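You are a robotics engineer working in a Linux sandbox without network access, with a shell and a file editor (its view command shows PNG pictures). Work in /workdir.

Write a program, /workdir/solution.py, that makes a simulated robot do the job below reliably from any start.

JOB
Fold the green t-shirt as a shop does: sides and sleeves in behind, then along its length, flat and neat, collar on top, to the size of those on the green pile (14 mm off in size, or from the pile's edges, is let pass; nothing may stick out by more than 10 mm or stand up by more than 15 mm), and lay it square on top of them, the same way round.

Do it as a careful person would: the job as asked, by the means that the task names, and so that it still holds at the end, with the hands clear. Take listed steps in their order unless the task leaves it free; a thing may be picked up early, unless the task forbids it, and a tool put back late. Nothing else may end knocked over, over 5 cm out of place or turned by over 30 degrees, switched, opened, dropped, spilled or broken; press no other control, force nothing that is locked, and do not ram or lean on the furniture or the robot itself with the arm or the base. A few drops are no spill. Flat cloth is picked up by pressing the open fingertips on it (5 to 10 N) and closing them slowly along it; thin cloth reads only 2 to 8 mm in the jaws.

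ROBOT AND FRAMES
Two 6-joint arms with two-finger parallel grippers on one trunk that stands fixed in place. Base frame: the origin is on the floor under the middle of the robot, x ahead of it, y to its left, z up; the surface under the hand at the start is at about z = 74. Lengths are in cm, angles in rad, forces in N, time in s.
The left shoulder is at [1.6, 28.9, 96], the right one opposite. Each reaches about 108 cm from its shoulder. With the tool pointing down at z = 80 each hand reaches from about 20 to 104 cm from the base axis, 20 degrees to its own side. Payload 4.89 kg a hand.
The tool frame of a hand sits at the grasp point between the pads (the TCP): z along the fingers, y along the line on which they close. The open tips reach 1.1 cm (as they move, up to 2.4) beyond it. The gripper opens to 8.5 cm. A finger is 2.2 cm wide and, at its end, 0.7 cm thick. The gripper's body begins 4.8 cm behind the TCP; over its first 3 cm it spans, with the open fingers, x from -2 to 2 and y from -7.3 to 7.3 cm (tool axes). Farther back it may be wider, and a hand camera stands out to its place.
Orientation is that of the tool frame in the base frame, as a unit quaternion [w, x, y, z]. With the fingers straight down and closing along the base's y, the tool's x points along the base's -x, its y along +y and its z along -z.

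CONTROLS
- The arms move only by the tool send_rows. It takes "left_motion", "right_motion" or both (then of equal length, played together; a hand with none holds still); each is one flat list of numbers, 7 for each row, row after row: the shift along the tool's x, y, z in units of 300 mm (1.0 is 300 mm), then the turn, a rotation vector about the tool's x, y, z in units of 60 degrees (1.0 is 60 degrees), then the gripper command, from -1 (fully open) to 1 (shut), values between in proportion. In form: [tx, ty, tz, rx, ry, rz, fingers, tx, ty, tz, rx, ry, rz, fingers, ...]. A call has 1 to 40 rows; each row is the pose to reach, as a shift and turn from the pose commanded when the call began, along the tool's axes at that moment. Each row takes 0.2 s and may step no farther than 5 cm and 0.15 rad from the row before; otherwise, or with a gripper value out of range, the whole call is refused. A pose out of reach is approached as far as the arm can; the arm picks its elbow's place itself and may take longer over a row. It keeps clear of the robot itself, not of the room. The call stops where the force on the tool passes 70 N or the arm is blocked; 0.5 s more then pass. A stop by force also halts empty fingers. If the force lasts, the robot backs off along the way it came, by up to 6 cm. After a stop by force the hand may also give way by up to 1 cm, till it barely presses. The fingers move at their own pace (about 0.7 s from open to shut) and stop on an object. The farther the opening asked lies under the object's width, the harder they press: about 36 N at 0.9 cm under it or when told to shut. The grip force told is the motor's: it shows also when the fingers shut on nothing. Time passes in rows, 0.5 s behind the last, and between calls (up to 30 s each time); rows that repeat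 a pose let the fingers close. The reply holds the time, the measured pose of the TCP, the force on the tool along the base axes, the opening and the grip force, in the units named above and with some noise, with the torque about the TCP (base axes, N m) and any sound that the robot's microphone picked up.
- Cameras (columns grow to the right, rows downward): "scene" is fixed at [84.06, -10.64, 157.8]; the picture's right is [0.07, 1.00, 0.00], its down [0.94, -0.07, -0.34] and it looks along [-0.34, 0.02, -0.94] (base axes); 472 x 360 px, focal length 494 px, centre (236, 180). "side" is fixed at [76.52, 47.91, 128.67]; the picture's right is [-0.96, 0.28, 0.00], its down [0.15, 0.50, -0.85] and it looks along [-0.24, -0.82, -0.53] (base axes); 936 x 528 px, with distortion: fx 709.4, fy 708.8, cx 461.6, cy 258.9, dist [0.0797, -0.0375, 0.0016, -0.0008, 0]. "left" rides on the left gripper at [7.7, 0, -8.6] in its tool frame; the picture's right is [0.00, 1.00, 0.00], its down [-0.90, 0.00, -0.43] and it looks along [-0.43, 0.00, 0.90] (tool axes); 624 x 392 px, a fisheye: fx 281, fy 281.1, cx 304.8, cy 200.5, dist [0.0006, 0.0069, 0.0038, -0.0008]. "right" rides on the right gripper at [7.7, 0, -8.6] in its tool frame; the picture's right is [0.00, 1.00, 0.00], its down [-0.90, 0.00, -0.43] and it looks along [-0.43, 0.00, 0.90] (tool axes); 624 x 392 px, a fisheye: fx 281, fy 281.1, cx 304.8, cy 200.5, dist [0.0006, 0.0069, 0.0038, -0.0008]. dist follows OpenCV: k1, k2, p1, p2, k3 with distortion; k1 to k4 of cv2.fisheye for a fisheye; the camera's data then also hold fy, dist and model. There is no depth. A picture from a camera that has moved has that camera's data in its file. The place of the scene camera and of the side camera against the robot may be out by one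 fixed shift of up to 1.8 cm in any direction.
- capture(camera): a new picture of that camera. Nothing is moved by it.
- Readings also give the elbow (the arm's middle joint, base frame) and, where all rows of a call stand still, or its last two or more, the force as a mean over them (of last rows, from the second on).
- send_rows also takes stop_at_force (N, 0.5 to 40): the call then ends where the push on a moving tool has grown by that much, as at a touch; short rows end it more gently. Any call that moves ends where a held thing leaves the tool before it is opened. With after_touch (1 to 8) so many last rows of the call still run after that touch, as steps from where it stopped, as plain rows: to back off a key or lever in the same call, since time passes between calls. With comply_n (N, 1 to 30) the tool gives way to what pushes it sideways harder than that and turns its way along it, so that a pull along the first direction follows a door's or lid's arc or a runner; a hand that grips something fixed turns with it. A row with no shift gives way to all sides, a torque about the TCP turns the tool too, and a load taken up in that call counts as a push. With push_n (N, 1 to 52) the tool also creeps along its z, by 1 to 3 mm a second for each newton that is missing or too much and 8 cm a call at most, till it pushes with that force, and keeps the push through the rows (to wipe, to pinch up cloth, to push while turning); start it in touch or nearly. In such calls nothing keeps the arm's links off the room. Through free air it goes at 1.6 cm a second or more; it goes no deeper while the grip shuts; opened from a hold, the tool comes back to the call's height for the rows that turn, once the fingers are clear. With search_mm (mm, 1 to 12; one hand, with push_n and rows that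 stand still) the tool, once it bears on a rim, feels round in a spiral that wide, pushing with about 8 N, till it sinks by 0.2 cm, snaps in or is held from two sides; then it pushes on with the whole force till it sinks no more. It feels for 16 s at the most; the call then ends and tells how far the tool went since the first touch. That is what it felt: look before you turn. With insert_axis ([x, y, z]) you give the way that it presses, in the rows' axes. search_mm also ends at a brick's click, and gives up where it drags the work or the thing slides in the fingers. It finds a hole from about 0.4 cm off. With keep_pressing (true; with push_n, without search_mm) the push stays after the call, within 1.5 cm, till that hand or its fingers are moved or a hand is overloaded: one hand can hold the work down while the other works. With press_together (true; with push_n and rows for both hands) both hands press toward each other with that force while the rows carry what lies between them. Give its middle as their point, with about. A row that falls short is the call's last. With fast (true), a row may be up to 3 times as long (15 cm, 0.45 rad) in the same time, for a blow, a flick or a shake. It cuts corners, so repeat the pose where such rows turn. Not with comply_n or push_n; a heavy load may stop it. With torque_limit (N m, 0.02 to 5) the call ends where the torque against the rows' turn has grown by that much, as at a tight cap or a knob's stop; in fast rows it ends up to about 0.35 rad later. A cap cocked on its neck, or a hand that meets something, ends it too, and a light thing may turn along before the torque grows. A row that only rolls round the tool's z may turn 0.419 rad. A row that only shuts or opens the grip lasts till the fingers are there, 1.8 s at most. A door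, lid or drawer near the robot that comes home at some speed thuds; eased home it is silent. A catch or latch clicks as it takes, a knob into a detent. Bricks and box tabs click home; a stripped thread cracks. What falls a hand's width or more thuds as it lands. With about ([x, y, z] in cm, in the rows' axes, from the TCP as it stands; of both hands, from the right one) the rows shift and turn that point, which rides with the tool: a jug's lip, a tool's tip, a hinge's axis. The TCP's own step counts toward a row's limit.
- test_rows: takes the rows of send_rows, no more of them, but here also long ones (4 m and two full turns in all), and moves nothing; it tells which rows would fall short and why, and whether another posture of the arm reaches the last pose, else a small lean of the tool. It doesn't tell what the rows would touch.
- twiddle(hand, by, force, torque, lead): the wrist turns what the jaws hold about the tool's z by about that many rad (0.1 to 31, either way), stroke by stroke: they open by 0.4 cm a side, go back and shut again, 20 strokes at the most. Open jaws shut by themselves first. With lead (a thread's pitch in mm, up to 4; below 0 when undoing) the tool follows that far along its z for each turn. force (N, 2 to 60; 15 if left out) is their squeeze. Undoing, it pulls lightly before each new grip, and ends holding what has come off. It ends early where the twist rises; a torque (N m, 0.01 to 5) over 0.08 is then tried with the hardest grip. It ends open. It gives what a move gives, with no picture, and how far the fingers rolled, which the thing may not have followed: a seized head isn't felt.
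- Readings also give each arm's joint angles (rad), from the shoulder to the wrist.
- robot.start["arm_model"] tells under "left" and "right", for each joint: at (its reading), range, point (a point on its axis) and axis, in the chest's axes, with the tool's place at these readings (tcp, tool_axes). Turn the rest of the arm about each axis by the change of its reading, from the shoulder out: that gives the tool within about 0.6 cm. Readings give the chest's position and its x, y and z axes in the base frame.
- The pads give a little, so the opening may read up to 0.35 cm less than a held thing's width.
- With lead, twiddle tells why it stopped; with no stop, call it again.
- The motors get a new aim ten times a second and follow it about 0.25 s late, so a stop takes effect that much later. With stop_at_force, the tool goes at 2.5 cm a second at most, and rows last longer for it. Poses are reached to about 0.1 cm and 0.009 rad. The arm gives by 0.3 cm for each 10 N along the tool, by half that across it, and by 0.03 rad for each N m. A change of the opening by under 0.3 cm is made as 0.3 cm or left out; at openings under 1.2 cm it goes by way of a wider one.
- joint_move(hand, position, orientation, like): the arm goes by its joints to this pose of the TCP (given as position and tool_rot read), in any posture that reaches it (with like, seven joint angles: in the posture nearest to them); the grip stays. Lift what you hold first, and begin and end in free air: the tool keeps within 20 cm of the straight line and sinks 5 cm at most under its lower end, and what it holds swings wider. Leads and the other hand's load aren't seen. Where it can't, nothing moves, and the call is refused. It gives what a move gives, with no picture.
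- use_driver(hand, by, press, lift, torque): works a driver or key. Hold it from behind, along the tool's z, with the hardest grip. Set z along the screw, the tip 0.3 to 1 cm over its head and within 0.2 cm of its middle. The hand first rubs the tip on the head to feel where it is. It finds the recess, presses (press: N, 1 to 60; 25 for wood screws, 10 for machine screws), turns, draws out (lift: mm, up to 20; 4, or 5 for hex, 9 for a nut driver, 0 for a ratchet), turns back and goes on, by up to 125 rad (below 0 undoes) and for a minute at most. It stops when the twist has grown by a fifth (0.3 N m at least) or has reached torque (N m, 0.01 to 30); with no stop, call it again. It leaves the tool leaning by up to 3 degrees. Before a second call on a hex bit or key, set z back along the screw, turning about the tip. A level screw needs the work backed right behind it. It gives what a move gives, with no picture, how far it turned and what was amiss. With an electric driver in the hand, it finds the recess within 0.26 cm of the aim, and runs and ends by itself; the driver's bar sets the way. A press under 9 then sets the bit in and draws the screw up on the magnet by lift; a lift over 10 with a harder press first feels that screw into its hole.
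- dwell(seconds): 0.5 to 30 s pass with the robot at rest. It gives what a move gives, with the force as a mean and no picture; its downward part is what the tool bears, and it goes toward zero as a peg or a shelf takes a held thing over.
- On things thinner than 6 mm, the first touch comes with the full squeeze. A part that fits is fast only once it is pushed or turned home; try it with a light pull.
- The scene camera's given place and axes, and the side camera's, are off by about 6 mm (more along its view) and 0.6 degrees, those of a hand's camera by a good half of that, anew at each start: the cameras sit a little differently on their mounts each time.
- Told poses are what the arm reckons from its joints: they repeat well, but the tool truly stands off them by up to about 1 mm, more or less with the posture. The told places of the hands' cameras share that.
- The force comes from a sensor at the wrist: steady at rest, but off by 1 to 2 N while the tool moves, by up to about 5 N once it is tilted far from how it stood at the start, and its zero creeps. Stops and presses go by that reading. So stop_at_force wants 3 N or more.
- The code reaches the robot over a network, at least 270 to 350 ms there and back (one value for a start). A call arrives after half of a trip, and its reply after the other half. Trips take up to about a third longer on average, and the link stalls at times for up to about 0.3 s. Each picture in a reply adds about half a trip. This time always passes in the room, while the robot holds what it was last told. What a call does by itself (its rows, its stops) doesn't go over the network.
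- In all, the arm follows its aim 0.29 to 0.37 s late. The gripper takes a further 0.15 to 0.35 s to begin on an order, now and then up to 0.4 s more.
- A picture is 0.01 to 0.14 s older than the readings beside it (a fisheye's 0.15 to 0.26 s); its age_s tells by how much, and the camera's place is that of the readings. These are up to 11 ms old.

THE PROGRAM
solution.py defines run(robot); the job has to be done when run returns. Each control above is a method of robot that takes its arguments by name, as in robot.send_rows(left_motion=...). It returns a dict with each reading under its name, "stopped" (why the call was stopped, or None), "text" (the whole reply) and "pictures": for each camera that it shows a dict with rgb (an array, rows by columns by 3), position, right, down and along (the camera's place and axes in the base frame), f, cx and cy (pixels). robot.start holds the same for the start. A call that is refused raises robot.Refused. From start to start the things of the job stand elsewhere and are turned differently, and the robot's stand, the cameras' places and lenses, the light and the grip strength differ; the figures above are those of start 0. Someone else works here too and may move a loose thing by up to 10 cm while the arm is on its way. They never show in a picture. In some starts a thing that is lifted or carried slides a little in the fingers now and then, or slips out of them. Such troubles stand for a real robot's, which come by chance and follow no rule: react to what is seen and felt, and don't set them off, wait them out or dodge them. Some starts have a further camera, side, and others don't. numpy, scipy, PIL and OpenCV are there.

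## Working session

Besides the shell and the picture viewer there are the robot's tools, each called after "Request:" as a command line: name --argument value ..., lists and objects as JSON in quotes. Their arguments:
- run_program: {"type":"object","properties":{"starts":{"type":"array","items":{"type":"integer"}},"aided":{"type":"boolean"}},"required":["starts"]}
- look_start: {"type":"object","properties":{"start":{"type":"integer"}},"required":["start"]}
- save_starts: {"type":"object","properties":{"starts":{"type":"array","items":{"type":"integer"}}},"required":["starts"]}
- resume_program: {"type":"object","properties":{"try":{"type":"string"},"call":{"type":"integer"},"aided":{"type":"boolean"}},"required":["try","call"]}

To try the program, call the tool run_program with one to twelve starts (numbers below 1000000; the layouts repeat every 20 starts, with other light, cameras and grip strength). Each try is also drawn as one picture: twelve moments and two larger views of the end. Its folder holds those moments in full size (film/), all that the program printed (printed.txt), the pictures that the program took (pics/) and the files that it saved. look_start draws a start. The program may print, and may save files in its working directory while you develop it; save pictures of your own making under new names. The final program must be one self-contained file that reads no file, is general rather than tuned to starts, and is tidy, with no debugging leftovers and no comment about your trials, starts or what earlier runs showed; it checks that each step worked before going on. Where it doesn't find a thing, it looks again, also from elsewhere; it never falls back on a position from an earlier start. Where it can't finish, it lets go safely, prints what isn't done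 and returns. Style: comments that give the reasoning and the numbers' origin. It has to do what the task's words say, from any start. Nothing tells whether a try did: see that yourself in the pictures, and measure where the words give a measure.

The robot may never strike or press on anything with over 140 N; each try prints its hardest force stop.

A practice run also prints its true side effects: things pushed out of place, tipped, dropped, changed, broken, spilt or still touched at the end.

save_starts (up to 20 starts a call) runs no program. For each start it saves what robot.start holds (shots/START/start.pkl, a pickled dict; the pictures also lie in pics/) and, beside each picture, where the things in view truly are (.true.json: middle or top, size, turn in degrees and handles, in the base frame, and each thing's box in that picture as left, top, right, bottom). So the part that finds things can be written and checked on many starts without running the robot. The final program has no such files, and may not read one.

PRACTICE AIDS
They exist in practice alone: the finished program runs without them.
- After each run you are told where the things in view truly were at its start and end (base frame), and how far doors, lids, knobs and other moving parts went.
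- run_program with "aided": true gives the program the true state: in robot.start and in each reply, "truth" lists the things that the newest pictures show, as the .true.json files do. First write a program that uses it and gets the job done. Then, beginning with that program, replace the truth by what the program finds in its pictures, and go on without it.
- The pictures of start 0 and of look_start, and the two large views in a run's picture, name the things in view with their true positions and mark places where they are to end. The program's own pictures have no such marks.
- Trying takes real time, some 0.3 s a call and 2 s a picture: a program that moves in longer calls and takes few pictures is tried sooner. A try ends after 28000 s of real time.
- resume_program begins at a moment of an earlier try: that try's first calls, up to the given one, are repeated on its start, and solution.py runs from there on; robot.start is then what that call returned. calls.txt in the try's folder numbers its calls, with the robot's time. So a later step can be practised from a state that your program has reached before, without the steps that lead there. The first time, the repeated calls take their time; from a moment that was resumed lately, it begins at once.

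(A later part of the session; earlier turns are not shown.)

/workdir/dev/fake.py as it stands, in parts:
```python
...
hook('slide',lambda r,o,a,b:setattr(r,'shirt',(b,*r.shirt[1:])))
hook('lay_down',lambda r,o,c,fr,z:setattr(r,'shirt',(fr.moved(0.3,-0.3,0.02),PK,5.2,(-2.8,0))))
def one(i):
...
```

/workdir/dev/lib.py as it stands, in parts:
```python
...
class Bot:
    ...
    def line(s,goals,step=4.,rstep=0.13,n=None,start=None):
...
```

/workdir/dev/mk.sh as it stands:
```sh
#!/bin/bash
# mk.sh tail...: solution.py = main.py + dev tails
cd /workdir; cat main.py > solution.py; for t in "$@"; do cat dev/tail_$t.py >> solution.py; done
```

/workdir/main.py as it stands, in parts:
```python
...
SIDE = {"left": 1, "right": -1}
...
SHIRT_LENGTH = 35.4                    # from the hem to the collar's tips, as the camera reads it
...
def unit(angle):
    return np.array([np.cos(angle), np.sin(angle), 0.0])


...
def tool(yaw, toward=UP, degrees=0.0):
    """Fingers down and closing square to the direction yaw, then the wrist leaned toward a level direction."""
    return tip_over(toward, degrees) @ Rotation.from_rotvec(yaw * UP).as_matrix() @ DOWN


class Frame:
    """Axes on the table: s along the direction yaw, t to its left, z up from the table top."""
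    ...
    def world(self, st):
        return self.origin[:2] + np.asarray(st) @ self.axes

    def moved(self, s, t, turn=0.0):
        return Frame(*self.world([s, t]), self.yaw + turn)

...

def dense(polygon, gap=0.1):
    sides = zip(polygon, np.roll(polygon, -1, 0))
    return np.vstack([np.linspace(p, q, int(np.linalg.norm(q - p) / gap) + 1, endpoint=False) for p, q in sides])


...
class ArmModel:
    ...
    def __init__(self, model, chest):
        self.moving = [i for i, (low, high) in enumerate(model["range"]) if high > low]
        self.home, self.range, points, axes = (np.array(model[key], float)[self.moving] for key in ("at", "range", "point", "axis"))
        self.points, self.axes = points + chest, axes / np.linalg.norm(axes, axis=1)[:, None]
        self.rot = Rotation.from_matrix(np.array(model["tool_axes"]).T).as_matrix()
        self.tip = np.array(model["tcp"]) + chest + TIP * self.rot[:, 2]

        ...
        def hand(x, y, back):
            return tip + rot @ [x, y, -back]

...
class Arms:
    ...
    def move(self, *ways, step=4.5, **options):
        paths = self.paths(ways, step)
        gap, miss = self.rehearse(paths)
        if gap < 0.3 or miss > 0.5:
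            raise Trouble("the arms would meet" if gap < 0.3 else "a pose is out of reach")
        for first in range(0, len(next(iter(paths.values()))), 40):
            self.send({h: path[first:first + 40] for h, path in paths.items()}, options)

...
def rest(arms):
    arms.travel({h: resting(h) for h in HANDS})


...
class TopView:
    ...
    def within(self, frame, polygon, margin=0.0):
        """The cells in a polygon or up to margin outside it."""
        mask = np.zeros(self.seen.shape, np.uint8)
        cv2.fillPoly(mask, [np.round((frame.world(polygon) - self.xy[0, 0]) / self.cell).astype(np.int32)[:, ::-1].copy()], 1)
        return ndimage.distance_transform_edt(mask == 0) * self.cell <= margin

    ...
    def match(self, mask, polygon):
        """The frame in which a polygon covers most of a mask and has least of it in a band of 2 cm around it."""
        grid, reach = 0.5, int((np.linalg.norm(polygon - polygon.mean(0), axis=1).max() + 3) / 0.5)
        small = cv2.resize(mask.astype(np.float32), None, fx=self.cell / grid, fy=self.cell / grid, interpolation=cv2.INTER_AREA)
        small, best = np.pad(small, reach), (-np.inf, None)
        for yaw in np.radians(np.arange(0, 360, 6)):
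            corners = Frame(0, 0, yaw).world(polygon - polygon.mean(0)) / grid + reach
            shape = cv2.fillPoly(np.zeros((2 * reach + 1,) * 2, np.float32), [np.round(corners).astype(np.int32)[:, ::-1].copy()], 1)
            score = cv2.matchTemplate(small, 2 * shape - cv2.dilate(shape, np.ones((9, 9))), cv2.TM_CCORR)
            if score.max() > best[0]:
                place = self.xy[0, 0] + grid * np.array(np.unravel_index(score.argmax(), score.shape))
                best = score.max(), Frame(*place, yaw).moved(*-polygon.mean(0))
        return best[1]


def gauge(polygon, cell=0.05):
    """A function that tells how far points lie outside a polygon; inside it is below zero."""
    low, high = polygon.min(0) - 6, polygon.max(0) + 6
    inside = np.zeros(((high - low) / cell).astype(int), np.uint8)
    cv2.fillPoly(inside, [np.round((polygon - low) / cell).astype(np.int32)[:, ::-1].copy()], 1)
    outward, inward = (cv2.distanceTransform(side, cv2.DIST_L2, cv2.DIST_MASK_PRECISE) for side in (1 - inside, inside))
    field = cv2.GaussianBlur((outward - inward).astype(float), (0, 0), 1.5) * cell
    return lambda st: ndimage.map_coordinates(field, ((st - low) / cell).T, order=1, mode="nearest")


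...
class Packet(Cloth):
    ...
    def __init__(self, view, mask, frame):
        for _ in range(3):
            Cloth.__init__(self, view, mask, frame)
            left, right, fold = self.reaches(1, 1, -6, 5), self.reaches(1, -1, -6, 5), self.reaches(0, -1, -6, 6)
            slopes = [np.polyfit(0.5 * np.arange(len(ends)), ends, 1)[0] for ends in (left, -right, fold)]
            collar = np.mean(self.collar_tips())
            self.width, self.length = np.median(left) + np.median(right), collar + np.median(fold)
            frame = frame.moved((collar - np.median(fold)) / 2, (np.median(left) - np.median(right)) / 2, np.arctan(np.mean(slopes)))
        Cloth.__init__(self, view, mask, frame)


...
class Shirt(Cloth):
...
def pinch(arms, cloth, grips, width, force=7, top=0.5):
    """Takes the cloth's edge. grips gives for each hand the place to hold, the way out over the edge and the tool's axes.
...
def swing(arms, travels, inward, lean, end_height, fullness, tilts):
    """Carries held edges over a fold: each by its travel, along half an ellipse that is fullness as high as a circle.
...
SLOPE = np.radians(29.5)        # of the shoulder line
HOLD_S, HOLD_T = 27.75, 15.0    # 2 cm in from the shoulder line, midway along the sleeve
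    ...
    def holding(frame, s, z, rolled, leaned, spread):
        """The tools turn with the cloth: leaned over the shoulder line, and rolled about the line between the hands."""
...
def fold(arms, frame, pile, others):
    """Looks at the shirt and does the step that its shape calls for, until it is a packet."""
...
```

```bash
cd /workdir; sed -n 660,960p main.py
```

```text
        for h, travel in travels.items():
            tip, rot, _ = held[h]
            height = end_height * f + (fullness * travel / 2 + 0.5) * np.sin(f * np.pi)
            tip = np.r_[tip[:2], TABLE + height] + inward * travel * (1 - np.cos(f * np.pi)) / 2
            way[h] = (tip, tip_over(tilts.get(h, UP), 8 * late) @ tip_over(inward, lean * late) @ rot, 0.0)
        ways.append(way)
    arms.move(*ways, step=2)
    let_go(arms, {h: inward for h in travels})


def pat(arms, frame, z, lean):
    """Creases the folds of a packet that lies at the height z with the open fingertips, which takes 1 cm off its loops.

    The stack gives to about 0.6 cm; aiming 0.4 cm lower makes some 10 N.
    """
    def at(s, t, height, rows=1):
        return {"right": fingertips(frame(s, t, z + height), frame.yaw + np.pi / 2, frame.across, lean), "rows": rows}

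    spots = [(-2.7, 6.4), (-0.3, 6.4), (2.0, 6.4), (1.2, 2), (1.2, -2), (2.0, -6.4), (-0.3, -6.4), (-2.7, -6.4), (-2.9, -2), (-2.9, 2)]
    arms.travel({"right": at(*spots[0], 7)["right"]})
    for s, t in spots:
        arms.move(at(s, t, 4.4), at(s, t, 4.4), at(s, t, 0.2, 2), at(s, t, 0.2, 2))
        arms.move(at(s, t, 4.4))
    arms.move(at(0, 0, 9))


# ---------------------------------------------------------------- the steps

SLOPE = np.radians(29.5)        # of the shoulder line
HOLD_S, HOLD_T = 27.75, 15.0    # 2 cm in from the shoulder line, midway along the sleeve
WALL_LEAN = 25                  # degrees to the left, which keeps the right arm within the pile's own right edge


def choose_place(pile, others):
    """Where to lay the shirt face down: hem away from the robot, as near the middle as the other things allow."""
    things = cKDTree(np.vstack([others, pile.world(dense(FOLDED * 1.08, 0.5))]))
    places = [Frame(72.5, y, np.pi) for y in np.arange(-6, 8.1, 0.5)]

    def worth(place):
        return min(things.query(place.world(dense(SHIRT, 0.5)))[0].min(), 4) - 0.15 * abs(place.origin[1])

    return max(places, key=worth)


def turn_over(arms, shirt, place):
    """Lifts the shirt by its shoulders, lets the hem touch down and lays it toward the robot, face down."""
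    def holding(frame, s, z, rolled, leaned, spread):
        """The tools turn with the cloth: leaned over the shoulder line, and rolled about the line between the hands."""
        poses = {}
        for h in HANDS:
            out = frame.yaw + SIDE[h] * SLOPE
            rot = tip_over(-frame.along, rolled) @ tool(out - SIDE[h] * np.pi / 2, unit(out), leaned)
            poses[h] = (frame(s, SIDE[h] * (HOLD_T + spread), z), rot, 0.0)
        return poses

    start, end = shirt.frame, place.moved(0, 0, np.pi)
    pinch(arms, shirt, {h: (tip, unit(start.yaw + SIDE[h] * SLOPE), rot)
                          for h, (tip, rot, _) in holding(start, HOLD_S, 0, 0, 0, 0).items()}, 3.2)
    hang = holding(end, 3.5, HOLD_S + 2, 135, 95, 0.7)
    arms.move(holding(start, HOLD_S - 1, 3, 30, 25, 0), holding(start, HOLD_S - 3, 9, 60, 50, 0.3),
              holding(start, HOLD_S - 6, 22, 95, 75, 0.5), holding(end, 0, HOLD_S + 2.5, 135, 95, 0.7), hang,
              {**hang, "rows": 3}, step=2.5)
    arms.move(holding(end, -0.5, HOLD_S - 1, 135, 95, 0.7), holding(end, -11, HOLD_S - 7.5, 135, 95, 0.7),
              holding(end, 7.5 - HOLD_S, 12, 145, 108, 0.7), holding(end, 1.8 - HOLD_S, 5, 165, 132, 0.5),
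              holding(end, -0.2 - HOLD_S, 1.5, 172, 141, 0.4), step=2)
    let_go(arms, {h: unit(place.yaw - SIDE[h] * SLOPE) for h in HANDS})
    return place


def smooth(arms, shirt):
    """Pulls out a ridge that the swag between the hands has left: one hand holds the hem, the other strokes the yoke."""
    def at(shift, z):
        return {h: fingertips(shirt.frame(s, 0, z), shirt.frame.yaw + np.pi) for h, s in (("left", 4), ("right", 27.5 + shift))}

    by = SHIRT_LENGTH - (shirt.collar - shirt.hem) + 0.6
    arms.travel(at(0, 6))
    arms.move(at(0, 0.6))
    arms.move({**at(0, 0.6), "rows": 6}, push_n=4)
    z = np.mean([arms.pose[h][0][2] for h in HANDS]) - TABLE + TIP - OPEN_TIP
    arms.move(at(by, z), {**at(by, z), "rows": 2}, step=0.8, push_n=4)
    arms.move(at(by, 8))


def fold_side(arms, shirt, side):
    """Folds in one side of the face-down shirt: one hand takes the corner of the hem, the other the sleeve's tip."""
    frame, out = shirt.frame, side * shirt.frame.across
    near = "left" if out[1] > 0 else "right"    # the arms cross least where the side's own one takes the sleeve
    far = HANDS[near == "left"]
    hem_t = side * shirt.edge(1, side, shirt.hem + 1, shirt.hem + 4) - 2.1
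    tip = shirt.st[np.argmax(shirt.st @ [0.25, side * 0.97])]
    sleeve_t = side * tip[1] - 2.5
    rot = tool(frame.yaw + np.pi)
    pinch(arms, shirt, {far: (frame(shirt.hem + 2, side * hem_t), out, rot), near: (frame(tip[0] - 0.6, side * sleeve_t), out, rot)}, 3.0)
    swing(arms, {far: 2 * (hem_t - HALF_HEM + 0.15), near: 2 * (sleeve_t - HALF_YOKE)}, -out, 42, 1.3, 0.8, {near: frame.along})
    rest(arms)


def far_hand(frame):
    """The hand that reaches farthest along a frame's line."""
    return "left" if frame.origin[1] > 1 else "right"


def fold_length(arms, strip):
    """Carries the collar over to the hem. One wide pinch below the neck also clamps both sleeves, which cross there."""
    frame, hem, collar = strip.frame, strip.hem, strip.collar
    middle = (strip.edge(1, 1, collar - 12, collar - 3) + strip.edge(1, -1, collar - 12, collar - 3)) / 2
    # The wrist leans outward so that the outer finger reaches the table while the inner one stands on six layers.
    hand, rot = far_hand(frame), tool(frame.yaw - np.pi / 2, frame.along, 8)
    rest(arms)
    pinch(arms, strip, {hand: (frame(collar - 7.5, middle), frame.along, rot)}, 7.2, force=8, top=0.3)
    swing(arms, {hand: collar - hem - 12.85}, -frame.along, 45, 3, 0.95, {})
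    return frame.moved(hem + LENGTH / 2 - 2.4, middle, np.pi)


def stroke_collar(arms, frame):
    """Tips over a collar that has stayed curled back: one hand holds the fold, the other strokes out over the collar."""
    stroker = far_hand(frame)
    holder = HANDS[stroker == "left"]

    def hold(z):
        return {holder: fingertips(frame(-6, 0, z), frame.yaw, -frame.along, 35)}

    def stroke(s, z, jaw):
        longer = (TIP - OPEN_TIP) * (1 - (jaw / OPEN) ** 2)    # the fingers reach out farther the more they are shut
        return {stroker: (*fingertips(frame(s, 0, z + longer), frame.yaw, frame.along, 22 - s)[:2], jaw)}

    rest(arms)
    arms.travel({**hold(9), **stroke(-1, 11, 3)})
    arms.move(hold(0.5), step=2)
    arms.move({**hold(0.5), "rows": 7}, push_n=10, keep_pressing=True)
    arms.move(stroke(-1, 2.7, 3), stroke(3, 2.7, 4), stroke(7, 2.6, OPEN), stroke(11, 2.4, OPEN), stroke(11, 9, OPEN), step=1)
    arms.move(hold(9), step=2.5)
    rest(arms)


class Carry:
    """The poses of two hands that hold a packet by the middles of its sides, as t, height and lean to the left.

    The grippers have room beside each other only if the left one is low and leans far out. Where that puts the pile out
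    of its reach, its wrist is also rolled back toward the robot, and it lets go short of its place.
    """

    def __init__(self, arms, packet, pile):
        self.hold = max(packet.width / 2 - 2.9, 4.7)    # any nearer, the two grippers' knuckles would touch
        self.goal = pile.moved(0, 0, np.radians(-1))    # the packet turns 1 degree to the left as it is laid
        for roll, short in ((0, 0), (25, 0), (45, 3), (45, 6), (45, 10)):
            self.roll, self.short = np.radians(roll), short
            if arms.reaches("left", self.lowered()["left"]):
                break

    def pose(self, hand, frame, t, z, lean, jaw=0.0):
        roll = self.roll if hand == "left" else 0.0
        corner = 1.1 * np.sin(roll)    # a rolled finger holds with its lower corner
        rot = tool(frame.yaw, frame.across, lean) @ Rotation.from_rotvec([0, -roll, 0]).as_matrix()
        return frame(0.35 + corner, t, z + corner), rot, jaw    # the shoulder half is the heavier one

    def both(self, frame, right, left):
        return {"right": self.pose("right", frame, *right), "left": self.pose("left", frame, *left)}

    def flat(self, frame, z):
        return self.both(frame, (-self.hold, z, -12), (self.hold, z, 12))

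    def half_raised(self, frame):
        return self.both(frame, (-4.6, 5, -10), (4.4, 2.5, 25))

    def raised(self, frame):
        """The packet sags between the hands, which keeps it shut, and its lowest point just clears the pile's top."""
        return self.both(frame, (-3, 13.5, 5), (4.4, 8.3, 48))

    def lowered(self):
        """The left edge has come down on the pile, 1.5 cm short: the rest of the laying draws it home."""
        return self.both(self.goal.moved(0, 1.5 + self.short), (-2.8, 11.2, 14), (4.4, PILE_TOP + 1.85, 52))


def carry_to_pile(arms, packet, pile):
    """Brings the packet to the pile's left side in the air: dragged over the edge, it would shift the pile's top shirt."""
    rest(arms)
    carry, start = Carry(arms, packet, pile.frame), packet.frame
    outward = {h: SIDE[h] * start.across for h in HANDS}
    pinch(arms, packet, {h: (tip, outward[h], rot) for h, (tip, rot, _) in carry.flat(start, 0).items()}, 4.2, force=6, top=0.7)
    try:
        arms.move(carry.half_raised(start), carry.raised(start), step=1.5)
        check_held(arms, HANDS)
        beside = carry.raised(carry.goal.moved(0, 12 + carry.short))
        arms.move(beside, {**beside, "rows": 2}, step=2.5)
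        check_held(arms, HANDS)
        if pile.has_moved([arms.picture("right")], other_cloth=True):
            raise Trouble("the pile has been moved")
    except Trouble:
        arms.move(carry.raised(start), carry.half_raised(start), carry.flat(start, 1.2), step=1.5)
        let_go(arms, outward)
        raise
    return carry


def lay_down(arms, carry):
    """The left hand sets its edge down and leaves. The right one lays the rest and draws off as its edge unrolls."""
    def left(t, z, lean, rows=1):
        return {"left": carry.pose("left", carry.goal, t + carry.short, PILE_TOP + z, lean, AJAR), "rows": rows}

    def right(t, z, jaw=0.0, rows=1, lean=WALL_LEAN + 3):
        return {"right": carry.pose("right", carry.goal, t, PILE_TOP + z, lean, jaw), "rows": rows}

    arms.move(carry.both(carry.goal.moved(0, 4 + carry.short), (-3, 13, 10), (4.4, 7.8, 50)), carry.lowered(), step=1.5)
    arms.move(left(6.2, 2.25, 52, 2), left(6.2, 2.25, 52, 2), left(9.5, 4, 48), left(20, 14, 30), step=2.5)
    # The right hand goes 0.75 cm past its place to take up the slack, or less where a longer pull has done that.
    end = -carry.hold - (0.3 if carry.short else 0.75)
    arms.move(right(-3.3, 5.55, lean=WALL_LEAN), right(end + 0.4, 3), right(end, 1.2), step=1)
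    arms.move(right(end - 1, 2, 4, 4), right(end - 1, 2, 4, 2), right(end - 1.3, 6, 4), right(end + 2, 14, 4), step=2.5)


# ---------------------------------------------------------------- the job

class Tries(Counter):
    """Counts the goes at each step. A step that breaks off is let go of, so that the next look can decide anew."""

    def go(self, limit, step, arms, *arguments):
        name = step.__name__.replace("_", " ")
        self[step] += 1
        if self[step] > limit:
            raise GiveUp(f"'{name}' did not work in {limit} goes")
        try:
            return step(arms, *arguments)
        except Trouble as trouble:
            print(f"Broke off '{name}': {trouble}")
            withdraw(arms)
            return None


def fold(arms, frame, pile, others):
    """Looks at the shirt and does the step that its shape calls for, until it is a packet."""
    tries = Tries()
    while True:
        shirt = find(see_shirt, arms, frame, pile)
        frame = shirt.frame
        if shirt.likeness < 0.75:    # a shirt that lies well shares 0.95 of its area with its outline
            raise GiveUp("the shirt lies crumpled")
        if shirt.face_up:
            frame = tries.go(4, turn_over, arms, shirt, choose_place(pile, others)) or frame
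        elif not shirt.sides_in and shirt.collar - shirt.hem < SHIRT_LENGTH - 0.6 and tries[smooth] < 2:
            tries.go(2, smooth, arms, shirt)
        elif shirt.sides_in < 2:
            tries.go(6, fold_side, arms, shirt, -1 if shirt.sides_in else 1)
        elif place := tries.go(3, fold_length, arms, shirt):
            with suppress(Trouble):
                packet = see_packet(arms, place, LOOSE)
                if max(packet.width, packet.length) < (LENGTH + SHIRT_LENGTH) / 2:
                    return packet


def flatten(arms, packet):
    """Sees that the collar lies flat, and creases the folds. A curled collar makes the packet 1 cm short or its tips uneven."""
    tries = Tries()
    while tries[stroke_collar] < 2 and (packet.length < LENGTH - 1 or np.ptp(packet.collar_tips()) > 0.7):
        tries.go(2, stroke_collar, arms, packet.frame)
        packet = find(see_packet, arms, packet.frame, LOOSE)
    tries.go(1, pat, arms, packet.frame, 0, 0)
    return find(see_packet, arms, packet.frame, CREASED)


def put_on_pile(arms, packet, pile_frame):
    """Measures the packet and the pile anew for each go at carrying. Gives the pile's frame."""
    tries, carry = Tries(), None
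    while not carry:
        packet = flatten(arms, packet)
        pile = find(see_pile, arms, pile_frame)
        pile_frame = pile.frame
        carry = tries.go(3, carry_to_pile, arms, packet, pile)
        if not carry:
            packet = find(see_packet, arms, packet.frame, LOOSE)
    tries.go(1, lay_down, arms, carry)
    return pile_frame


def inspect(arms, pile):
    """Measures the laid packet against the pile's rectangle and tells the result."""
    packet = find(see_packet, arms, pile, PILE_TOP + CREASED - 0.2)
    low, high = np.percentile(pile.local(packet.view.xy[packet.mask]), [0.1, 99.9], axis=0)
    beyond = np.array([high, -low]) - np.array([LENGTH, WIDTH]) / 2
    faults = [text for text, found in (
        (f"it sticks out by {beyond.max():.1f} cm", beyond.max() > MAY_STICK_OUT),
        (f"it lies {-beyond.min():.1f} cm inside an edge", -beyond.min() > MAY_BE_OFF),
        ("its size is off", max(abs(packet.length - LENGTH), abs(packet.width - WIDTH)) > MAY_BE_OFF),
        ("it is not the same way round", abs(wrap(packet.frame.yaw - pile.yaw)) > np.pi / 4)) if found]
    print(f"The shirt measures {packet.length:.1f} x {packet.width:.1f} cm; its edges lie {beyond.min():+.1f} to "
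          f"{beyond.max():+.1f} cm beyond the pile's.")
    if faults:
        raise GiveUp(", and ".join(faults))


def run(robot):
    arms = Arms(robot)
    try:
        shirt, pile, others = survey(arms)
        pile = put_on_pile(arms, fold(arms, shirt, pile, others), pile)
        pat(arms, pile, PILE_TOP, WALL_LEAN)
        inspect(arms, pile)
    except (GiveUp, Trouble, robot.Refused) as reason:
        print("The shirt does not lie folded and square on the pile:", reason)
    finally:
        withdraw(arms)
```

```bash
cd /workdir; ls dev; cat dev/fin.py; awk 'length>128{print FILENAME": "FNR": "length}' main.py
```

```text
__pycache__
both.sh
crop.py
dry.py
end.sh
fake.py
feas.py
fin.py
g.py
kin.py
last.sh
lib.py
m_right.png
m_scene.png
m_side.png
main_046.py
main_048.py
main_050.py
main_056.py
main_058.py
main_087.py
mk.sh
mkr.py
mont.py
o1.py
obs.py
ov.py
pile.pkl
prof.py
s.png
s1.png
sheet.py
strip.py
t1.py
t10.py
t11.py
t12.py
t13.py
t14.py
t15.py
t2.py
t3.py
t4.py
t5.py
t6.py
t7.py
t8.py
t9.py
tail_c.py
tail_e.py
tail_l.py
tail_m.py
tail_r.py
tail_s.py
tail_truth.py
tail_v.py
tail_x.py
tr.py
tv.sh
views.py
x.py
zs.py
# fin.py run [px] [n]: the last n straight-down views in the true pile frame, with the pile's rectangle and +1 cm; side view too if n<0
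import sys,glob,json,re; sys.path.insert(0,'.'); sys.path.insert(0,'dev')
from main import *
from lib import loadpic
px=int(sys.argv[2]) if len(sys.argv)>2 else 400; ims=[]; H=11.5
for D in sorted(glob.glob('runs/'+sys.argv[1]+'*')):
    st=int(D.split('start')[1]); A=sum((json.load(open(f))['things'] for f in glob.glob(f'shots/{st%20}/pics/*.true.json')),[])
    T=max((t for t in A if t['name'].startswith('folded')),key=lambda t:t['centre'][2]); tf=Frame(*T['centre'][:2],np.radians(T['yaw']+90))
    m=re.search(r'camera (\[.*?\]) (\[.*?\])',open(D+'/printed.txt').read()); e=np.r_[eval(m[1]),np.radians(eval(m[2]))] if m else np.zeros(6)
    c=[c for c in map(loadpic,sorted(glob.glob(D+'/pics/*right.png'))[-4:]) if c['along'][2]<-0.99][-1]; c['jaw']=8.5; c=corrected(c,e)
    g=np.linspace(H,-H,px); S,Tt=np.meshgrid(g,g,indexing='ij'); u,v,_=project(c,np.dstack([tf.world(np.dstack([S,Tt])),np.full(S.shape,TABLE+5.1)]))
    im=cv2.remap(c['rgb'],u,v,cv2.INTER_CUBIC).astype(float); im=np.clip(im*200/np.percentile(im[...,1],90),0,255); im=(255*(im/255)**0.7).astype(np.uint8)
    P=lambda p:np.round((H-np.array(p)[:,::-1])*px/2/H).astype(np.int32)
    for k,col in ((0,(255,255,0)),(1,(255,0,0))): cv2.polylines(im,[P([(a*(8.9+k),b*(8.15+k)) for a,b in((1,1),(1,-1),(-1,-1),(-1,1))])],True,col)
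    V=TopView([c],tf.origin,(16,16),5.1); L=tf.local(V.xy[V.patch(tf.origin)])
    txt='%d s %.1f %.1f t %.1f %.1f'%(st,L[:,0].min(),L[:,0].max(),L[:,1].max(),L[:,1].min()); print(txt)
    cv2.putText(im,txt,(3,14),0,0.5,(0,0,255),1); ims.append(im)
n=min(len(ims),int(sys.argv[3]) if len(sys.argv)>3 else 4)
while len(ims)%n: ims.append(ims[0]*0)
cv2.imwrite('dev/s.png',np.vstack([np.hstack(ims[i:i+n]) for i in range(0,len(ims),n)])[:,:,::-1])
main.py: 118: 132
main.py: 401: 129
main.py: 405: 133
main.py: 507: 133
main.py: 678: 135
main.py: 752: 138
```

```bash
cd /workdir; cp main.py dev/main_088pre.py; cat > /tmp/p.py <<'EOF'
s=open('/workdir/main.py').read()
def rep(a,b):
    global s
    assert s.count(a)==1,(s.count(a),a)
    s=s.replace(a,b)
rep('''        self.home, self.range, points, axes = (np.array(model[key], float)[self.moving] for key in ("at", "range", "point", "axis"))
''','''        self.home, self.range, points, axes = (np.array(model[key], float)[self.moving]
                                               for key in ("at", "range", "point", "axis"))
''')
rep('''        grid, reach = 0.5, int((np.linalg.norm(polygon - polygon.mean(0), axis=1).max() + 3) / 0.5)
        small = cv2.resize(mask.astype(np.float32), None, fx=self.cell / grid, fy=self.cell / grid, interpolation=cv2.INTER_AREA)
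''','''        grid, reach = 0.5, int((np.linalg.norm(polygon - polygon.mean(0), axis=1).max() + 3) / 0.5)
        scale = self.cell / grid
        small = cv2.resize(mask.astype(np.float32), None, fx=scale, fy=scale, interpolation=cv2.INTER_AREA)
''')
rep('''            corners = Frame(0, 0, yaw).world(polygon - polygon.mean(0)) / grid + reach
            shape = cv2.fillPoly(np.zeros((2 * reach + 1,) * 2, np.float32), [np.round(corners).astype(np.int32)[:, ::-1].copy()], 1)
''','''            corners = Frame(0, 0, yaw).world(polygon - polygon.mean(0)) / grid + reach
            shape = filled_in((2 * reach + 1,) * 2, corners).astype(np.float32)
''')
rep('''        mask = np.zeros(self.seen.shape, np.uint8)
        cv2.fillPoly(mask, [np.round((frame.world(polygon) - self.xy[0, 0]) / self.cell).astype(np.int32)[:, ::-1].copy()], 1)
''','''        mask = filled_in(self.seen.shape, (frame.world(polygon) - self.xy[0, 0]) / self.cell)
''')
rep('''    inside = np.zeros(((high - low) / cell).astype(int), np.uint8)
    cv2.fillPoly(inside, [np.round((polygon - low) / cell).astype(np.int32)[:, ::-1].copy()], 1)
''','''    inside = filled_in(((high - low) / cell).astype(int), (polygon - low) / cell)
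''')
rep('''def dense(polygon, gap=0.1):
    sides = zip(polygon, np.roll(polygon, -1, 0))
    return np.vstack([np.linspace(p, q, int(np.linalg.norm(q - p) / gap) + 1, endpoint=False) for p, q in sides])
''','''def dense(polygon, gap):
    sides = zip(polygon, np.roll(polygon, -1, 0))
    return np.vstack([np.linspace(p, q, int(np.linalg.norm(q - p) / gap) + 1, endpoint=False) for p, q in sides])


def filled_in(shape, corners):
    """An array that is 1 inside a polygon whose corners are given as row and column."""
    return cv2.fillPoly(np.zeros(shape, np.uint8), [np.round(corners).astype(np.int32)[:, ::-1].copy()], 1)
''')
rep('''            frame = frame.moved((collar - np.median(fold)) / 2, (np.median(left) - np.median(right)) / 2, np.arctan(np.mean(slopes)))
''','''            middle = (collar - np.median(fold)) / 2, (np.median(left) - np.median(right)) / 2
            frame = frame.moved(*middle, np.arctan(np.mean(slopes)))
''')
rep('''    spots = [(-2.7, 6.4), (-0.3, 6.4), (2.0, 6.4), (1.2, 2), (1.2, -2), (2.0, -6.4), (-0.3, -6.4), (-2.7, -6.4), (-2.9, -2), (-2.9, 2)]
''','''    # The fingertips stand 4.6 cm before and behind each spot, so these reach both sides' loops, the collar and the fold.
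    spots = [(-2.7, 6.4), (-0.3, 6.4), (2.0, 6.4), (1.2, 2), (1.2, -2),
             (2.0, -6.4), (-0.3, -6.4), (-2.7, -6.4), (-2.9, -2), (-2.9, 2)]
''')
rep('''    pinch(arms, shirt, {h: (tip, unit(start.yaw + SIDE[h] * SLOPE), rot)
                          for h, (tip, rot, _) in holding(start, HOLD_S, 0, 0, 0, 0).items()}, 3.2)
    hang = holding(end, 3.5, HOLD_S + 2, 135, 95, 0.7)
''','''    grips = {h: (tip, unit(start.yaw + SIDE[h] * SLOPE), rot) for h, (tip, rot, _) in holding(start, HOLD_S, 0, 0, 0, 0).items()}
    pinch(arms, shirt, grips, 3.2)
    # The shirt hangs flat with the tools rolled 135 and leaned 95 degrees, and drawn 0.7 cm apart. It is then 0.9 cm
    # longer than HOLD_S, so at HOLD_S + 2 the hem swings clear of the table; the last rows let it come to rest.
    hang = holding(end, 3.5, HOLD_S + 2, 135, 95, 0.7)
''')
rep('''    arms.move(holding(end, -0.5, HOLD_S - 1, 135, 95, 0.7)''','''    # The hem touches down first. From then on the hands keep about the cloth's length from it, so it is laid taut.
    arms.move(holding(end, -0.5, HOLD_S - 1, 135, 95, 0.7)''')
rep('''    """Where to lay the shirt face down: hem away from the robot, as near the middle as the other things allow."""
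''','''    """Where to lay the shirt face down: hem away from the robot, as near the middle as the other things allow.

    With the hem at x = 72.5 and within 8 cm of the middle, the wrists stay off the trunk at the collar and still reach the hem.
    """
''')
rep('''    rot = tool(frame.yaw + np.pi)
    pinch(arms, shirt, {far: (frame(shirt.hem + 2, side * hem_t), out, rot), near: (frame(tip[0] - 0.6, side * sleeve_t), out, rot)}, 3.0)
''','''    rot = tool(frame.yaw + np.pi)
    grips = {far: (frame(shirt.hem + 2, side * hem_t), out, rot), near: (frame(tip[0] - 0.6, side * sleeve_t), out, rot)}
    pinch(arms, shirt, grips, 3.0)
    # Each held place goes to its mirror image in the fold's line. The sleeve's hand leans away from the hem's hand.
''')
rep('''    hem_t = side * shirt.edge''','''    # A hold 2 to 2.5 cm in from the edge takes both layers; a deeper one leaves a crimp in the flap.
    hem_t = side * shirt.edge''')
rep('''    # The wrist leans outward so that the outer finger reaches the table while the inner one stands on six layers.
''','''    # The sleeves cross 6 cm below the collar's tips, so the inner finger stands 7.5 cm below them.
    # The wrist leans outward so that the outer finger reaches the table while the inner one stands on six layers.
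''')
rep('''    swing(arms, {hand: collar - hem - 12.85}, -frame.along, 45, 3, 0.95, {})
''','''    # The fold's loop takes up 2.4 cm of the length. With the collar's tips that far beyond the hem, the packet is as long
    # as the pile; for that the held place has to end 12.85 - 7.5 cm short of the hem.
    swing(arms, {hand: collar - hem - 12.85}, -frame.along, 45, 3, 0.95, {})
''')
rep('''    """Tips over a collar that has stayed curled back: one hand holds the fold, the other strokes out over the collar."""
''','''    """Tips over a collar that has stayed curled back: one hand holds the fold, the other strokes out over the collar.

    The stroke stays 2.4 cm or more over the table, just above the flat packet: lower, it would squeeze the curl and drag all.
    The jaws open on the way, which spreads the shoulders.
    """
''')
rep('''    by = SHIRT_LENGTH - (shirt.collar - shirt.hem) + 0.6
''','''    by = SHIRT_LENGTH - (shirt.collar - shirt.hem) + 0.6    # what the ridge has taken up, and what the cloth gives
''')
open('/workdir/main.py','w').write(s)
EOF
python3 /tmp/p.py; awk 'length>128{print FILENAME": "FNR": "length}' main.py; python3 -m pyflakes main.py; grep -n "dense(" main.py
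sed -i "s/hook('lay_down',lambda r,o,c,fr,z:setattr(r,'shirt',(fr.moved/hook('lay_down',lambda r,o,c:setattr(r,'shirt',(c.goal.moved/" dev/fake.py; dev/mk.sh; time OMP_NUM_THREADS=1 python3 dev/fake.py | cut -c1-260
```

```text
main.py: 727: 129
106:def dense(polygon, gap):
580:    s, t = dense(SHIRT, 0.5).T
706:    things = cKDTree(np.vstack([others, pile.world(dense(FOLDED * 1.08, 0.5))]))
710:        return min(things.query(place.world(dense(SHIRT, 0.5)))[0].min(), 4) - 0.15 * abs(place.origin[1])
0 calls 101 t 243 cpu 7 gap 1.3 table 3.1 ymin -58.2 ik 0.05 |  The shirt does not lie folded and square on the pile: the arms would meet
1 calls 101 t 240 cpu 7 gap 1.2 table 3.9 ymin -48.3 ik 0.05 |  The shirt does not lie folded and square on the pile: the arms would meet
2 calls 101 t 242 cpu 7 gap 1.2 table 3.9 ymin -49.5 ik 0.05 |  The shirt does not lie folded and square on the pile: the arms would meet
3 calls 101 t 244 cpu 7 gap 1.2 table 3.9 ymin -47.0 ik 0.05 |  The shirt does not lie folded and square on the pile: the arms would meet
4 calls 101 t 240 cpu 7 gap 1.2 table 3.9 ymin -50.3 ik 0.05 |  The shirt does not lie folded and square on the pile: the arms would meet
5 calls 101 t 241 cpu 7 gap 1.2 table 3.9 ymin -48.3 ik 0.05 |  The shirt does not lie folded and square on the pile: the arms would meet
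6 calls 101 t 242 cpu 7 gap 1.2 table 3.9 ymin -48.5 ik 0.05 |  The shirt does not lie folded and square on the pile: the arms would meet
7 calls 101 t 241 cpu 7 gap 1.2 table 3.9 ymin -53.1 ik 0.05 |  The shirt does not lie folded and square on the pile: the arms would meet
8 calls 101 t 240 cpu 7 gap 1.2 table 3.9 ymin -48.0 ik 0.05 |  The shirt does not lie folded and square on the pile: the arms would meet
9 calls 101 t 242 cpu 7 gap 1.2 table 3.9 ymin -51.4 ik 0.05 |  The shirt does not lie folded and square on the pile: the arms would meet
10 calls 101 t 239 cpu 7 gap 1.2 table 3.9 ymin -48.7 ik 0.05 |  The shirt does not lie folded and square on the pile: the arms would meet
11 calls 101 t 241 cpu 7 gap 1.2 table 3.9 ymin -49.3 ik 0.05 |  The shirt does not lie folded and square on the pile: the arms would meet
12 calls 101 t 240 cpu 7 gap 1.2 table 3.9 ymin -52.1 ik 0.05 |  The shirt does not lie folded and square on the pile: the arms would meet
13 calls 101 t 240 cpu 7 gap 1.2 table 3.9 ymin -50.6 ik 0.05 |  The shirt does not lie folded and square on the pile: the arms would meet
14 calls 100 t 238 cpu 7 gap 1.2 table 3.9 ymin -47.5 ik 0.05 |  The shirt does not lie folded and square on the pile: the arms would meet
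15 calls 101 t 241 cpu 7 gap 1.2 table 3.9 ymin -50.0 ik 0.05 |  The shirt does not lie folded and square on the pile: the arms would meet
16 calls 101 t 243 cpu 7 gap 1.2 table 3.9 ymin -56.0 ik 0.05 |  The shirt does not lie folded and square on the pile: the arms would meet
17 calls 101 t 241 cpu 6 gap 1.2 table 3.9 ymin -51.1 ik 0.05 |  The shirt does not lie folded and square on the pile: the arms would meet
18 calls 101 t 240 cpu 7 gap 1.2 table 3.9 ymin -47.5 ik 0.05 |  The shirt does not lie folded and square on the pile: the arms would meet
19 calls 101 t 243 cpu 7 gap 1.2 table 3.9 ymin -51.7 ik 0.05 |  The shirt does not lie folded and square on the pile: the arms would meet
python3.13: No module named pyflakes

real	1m9.980s
user	2m10.809s
sys	0m6.792s
```

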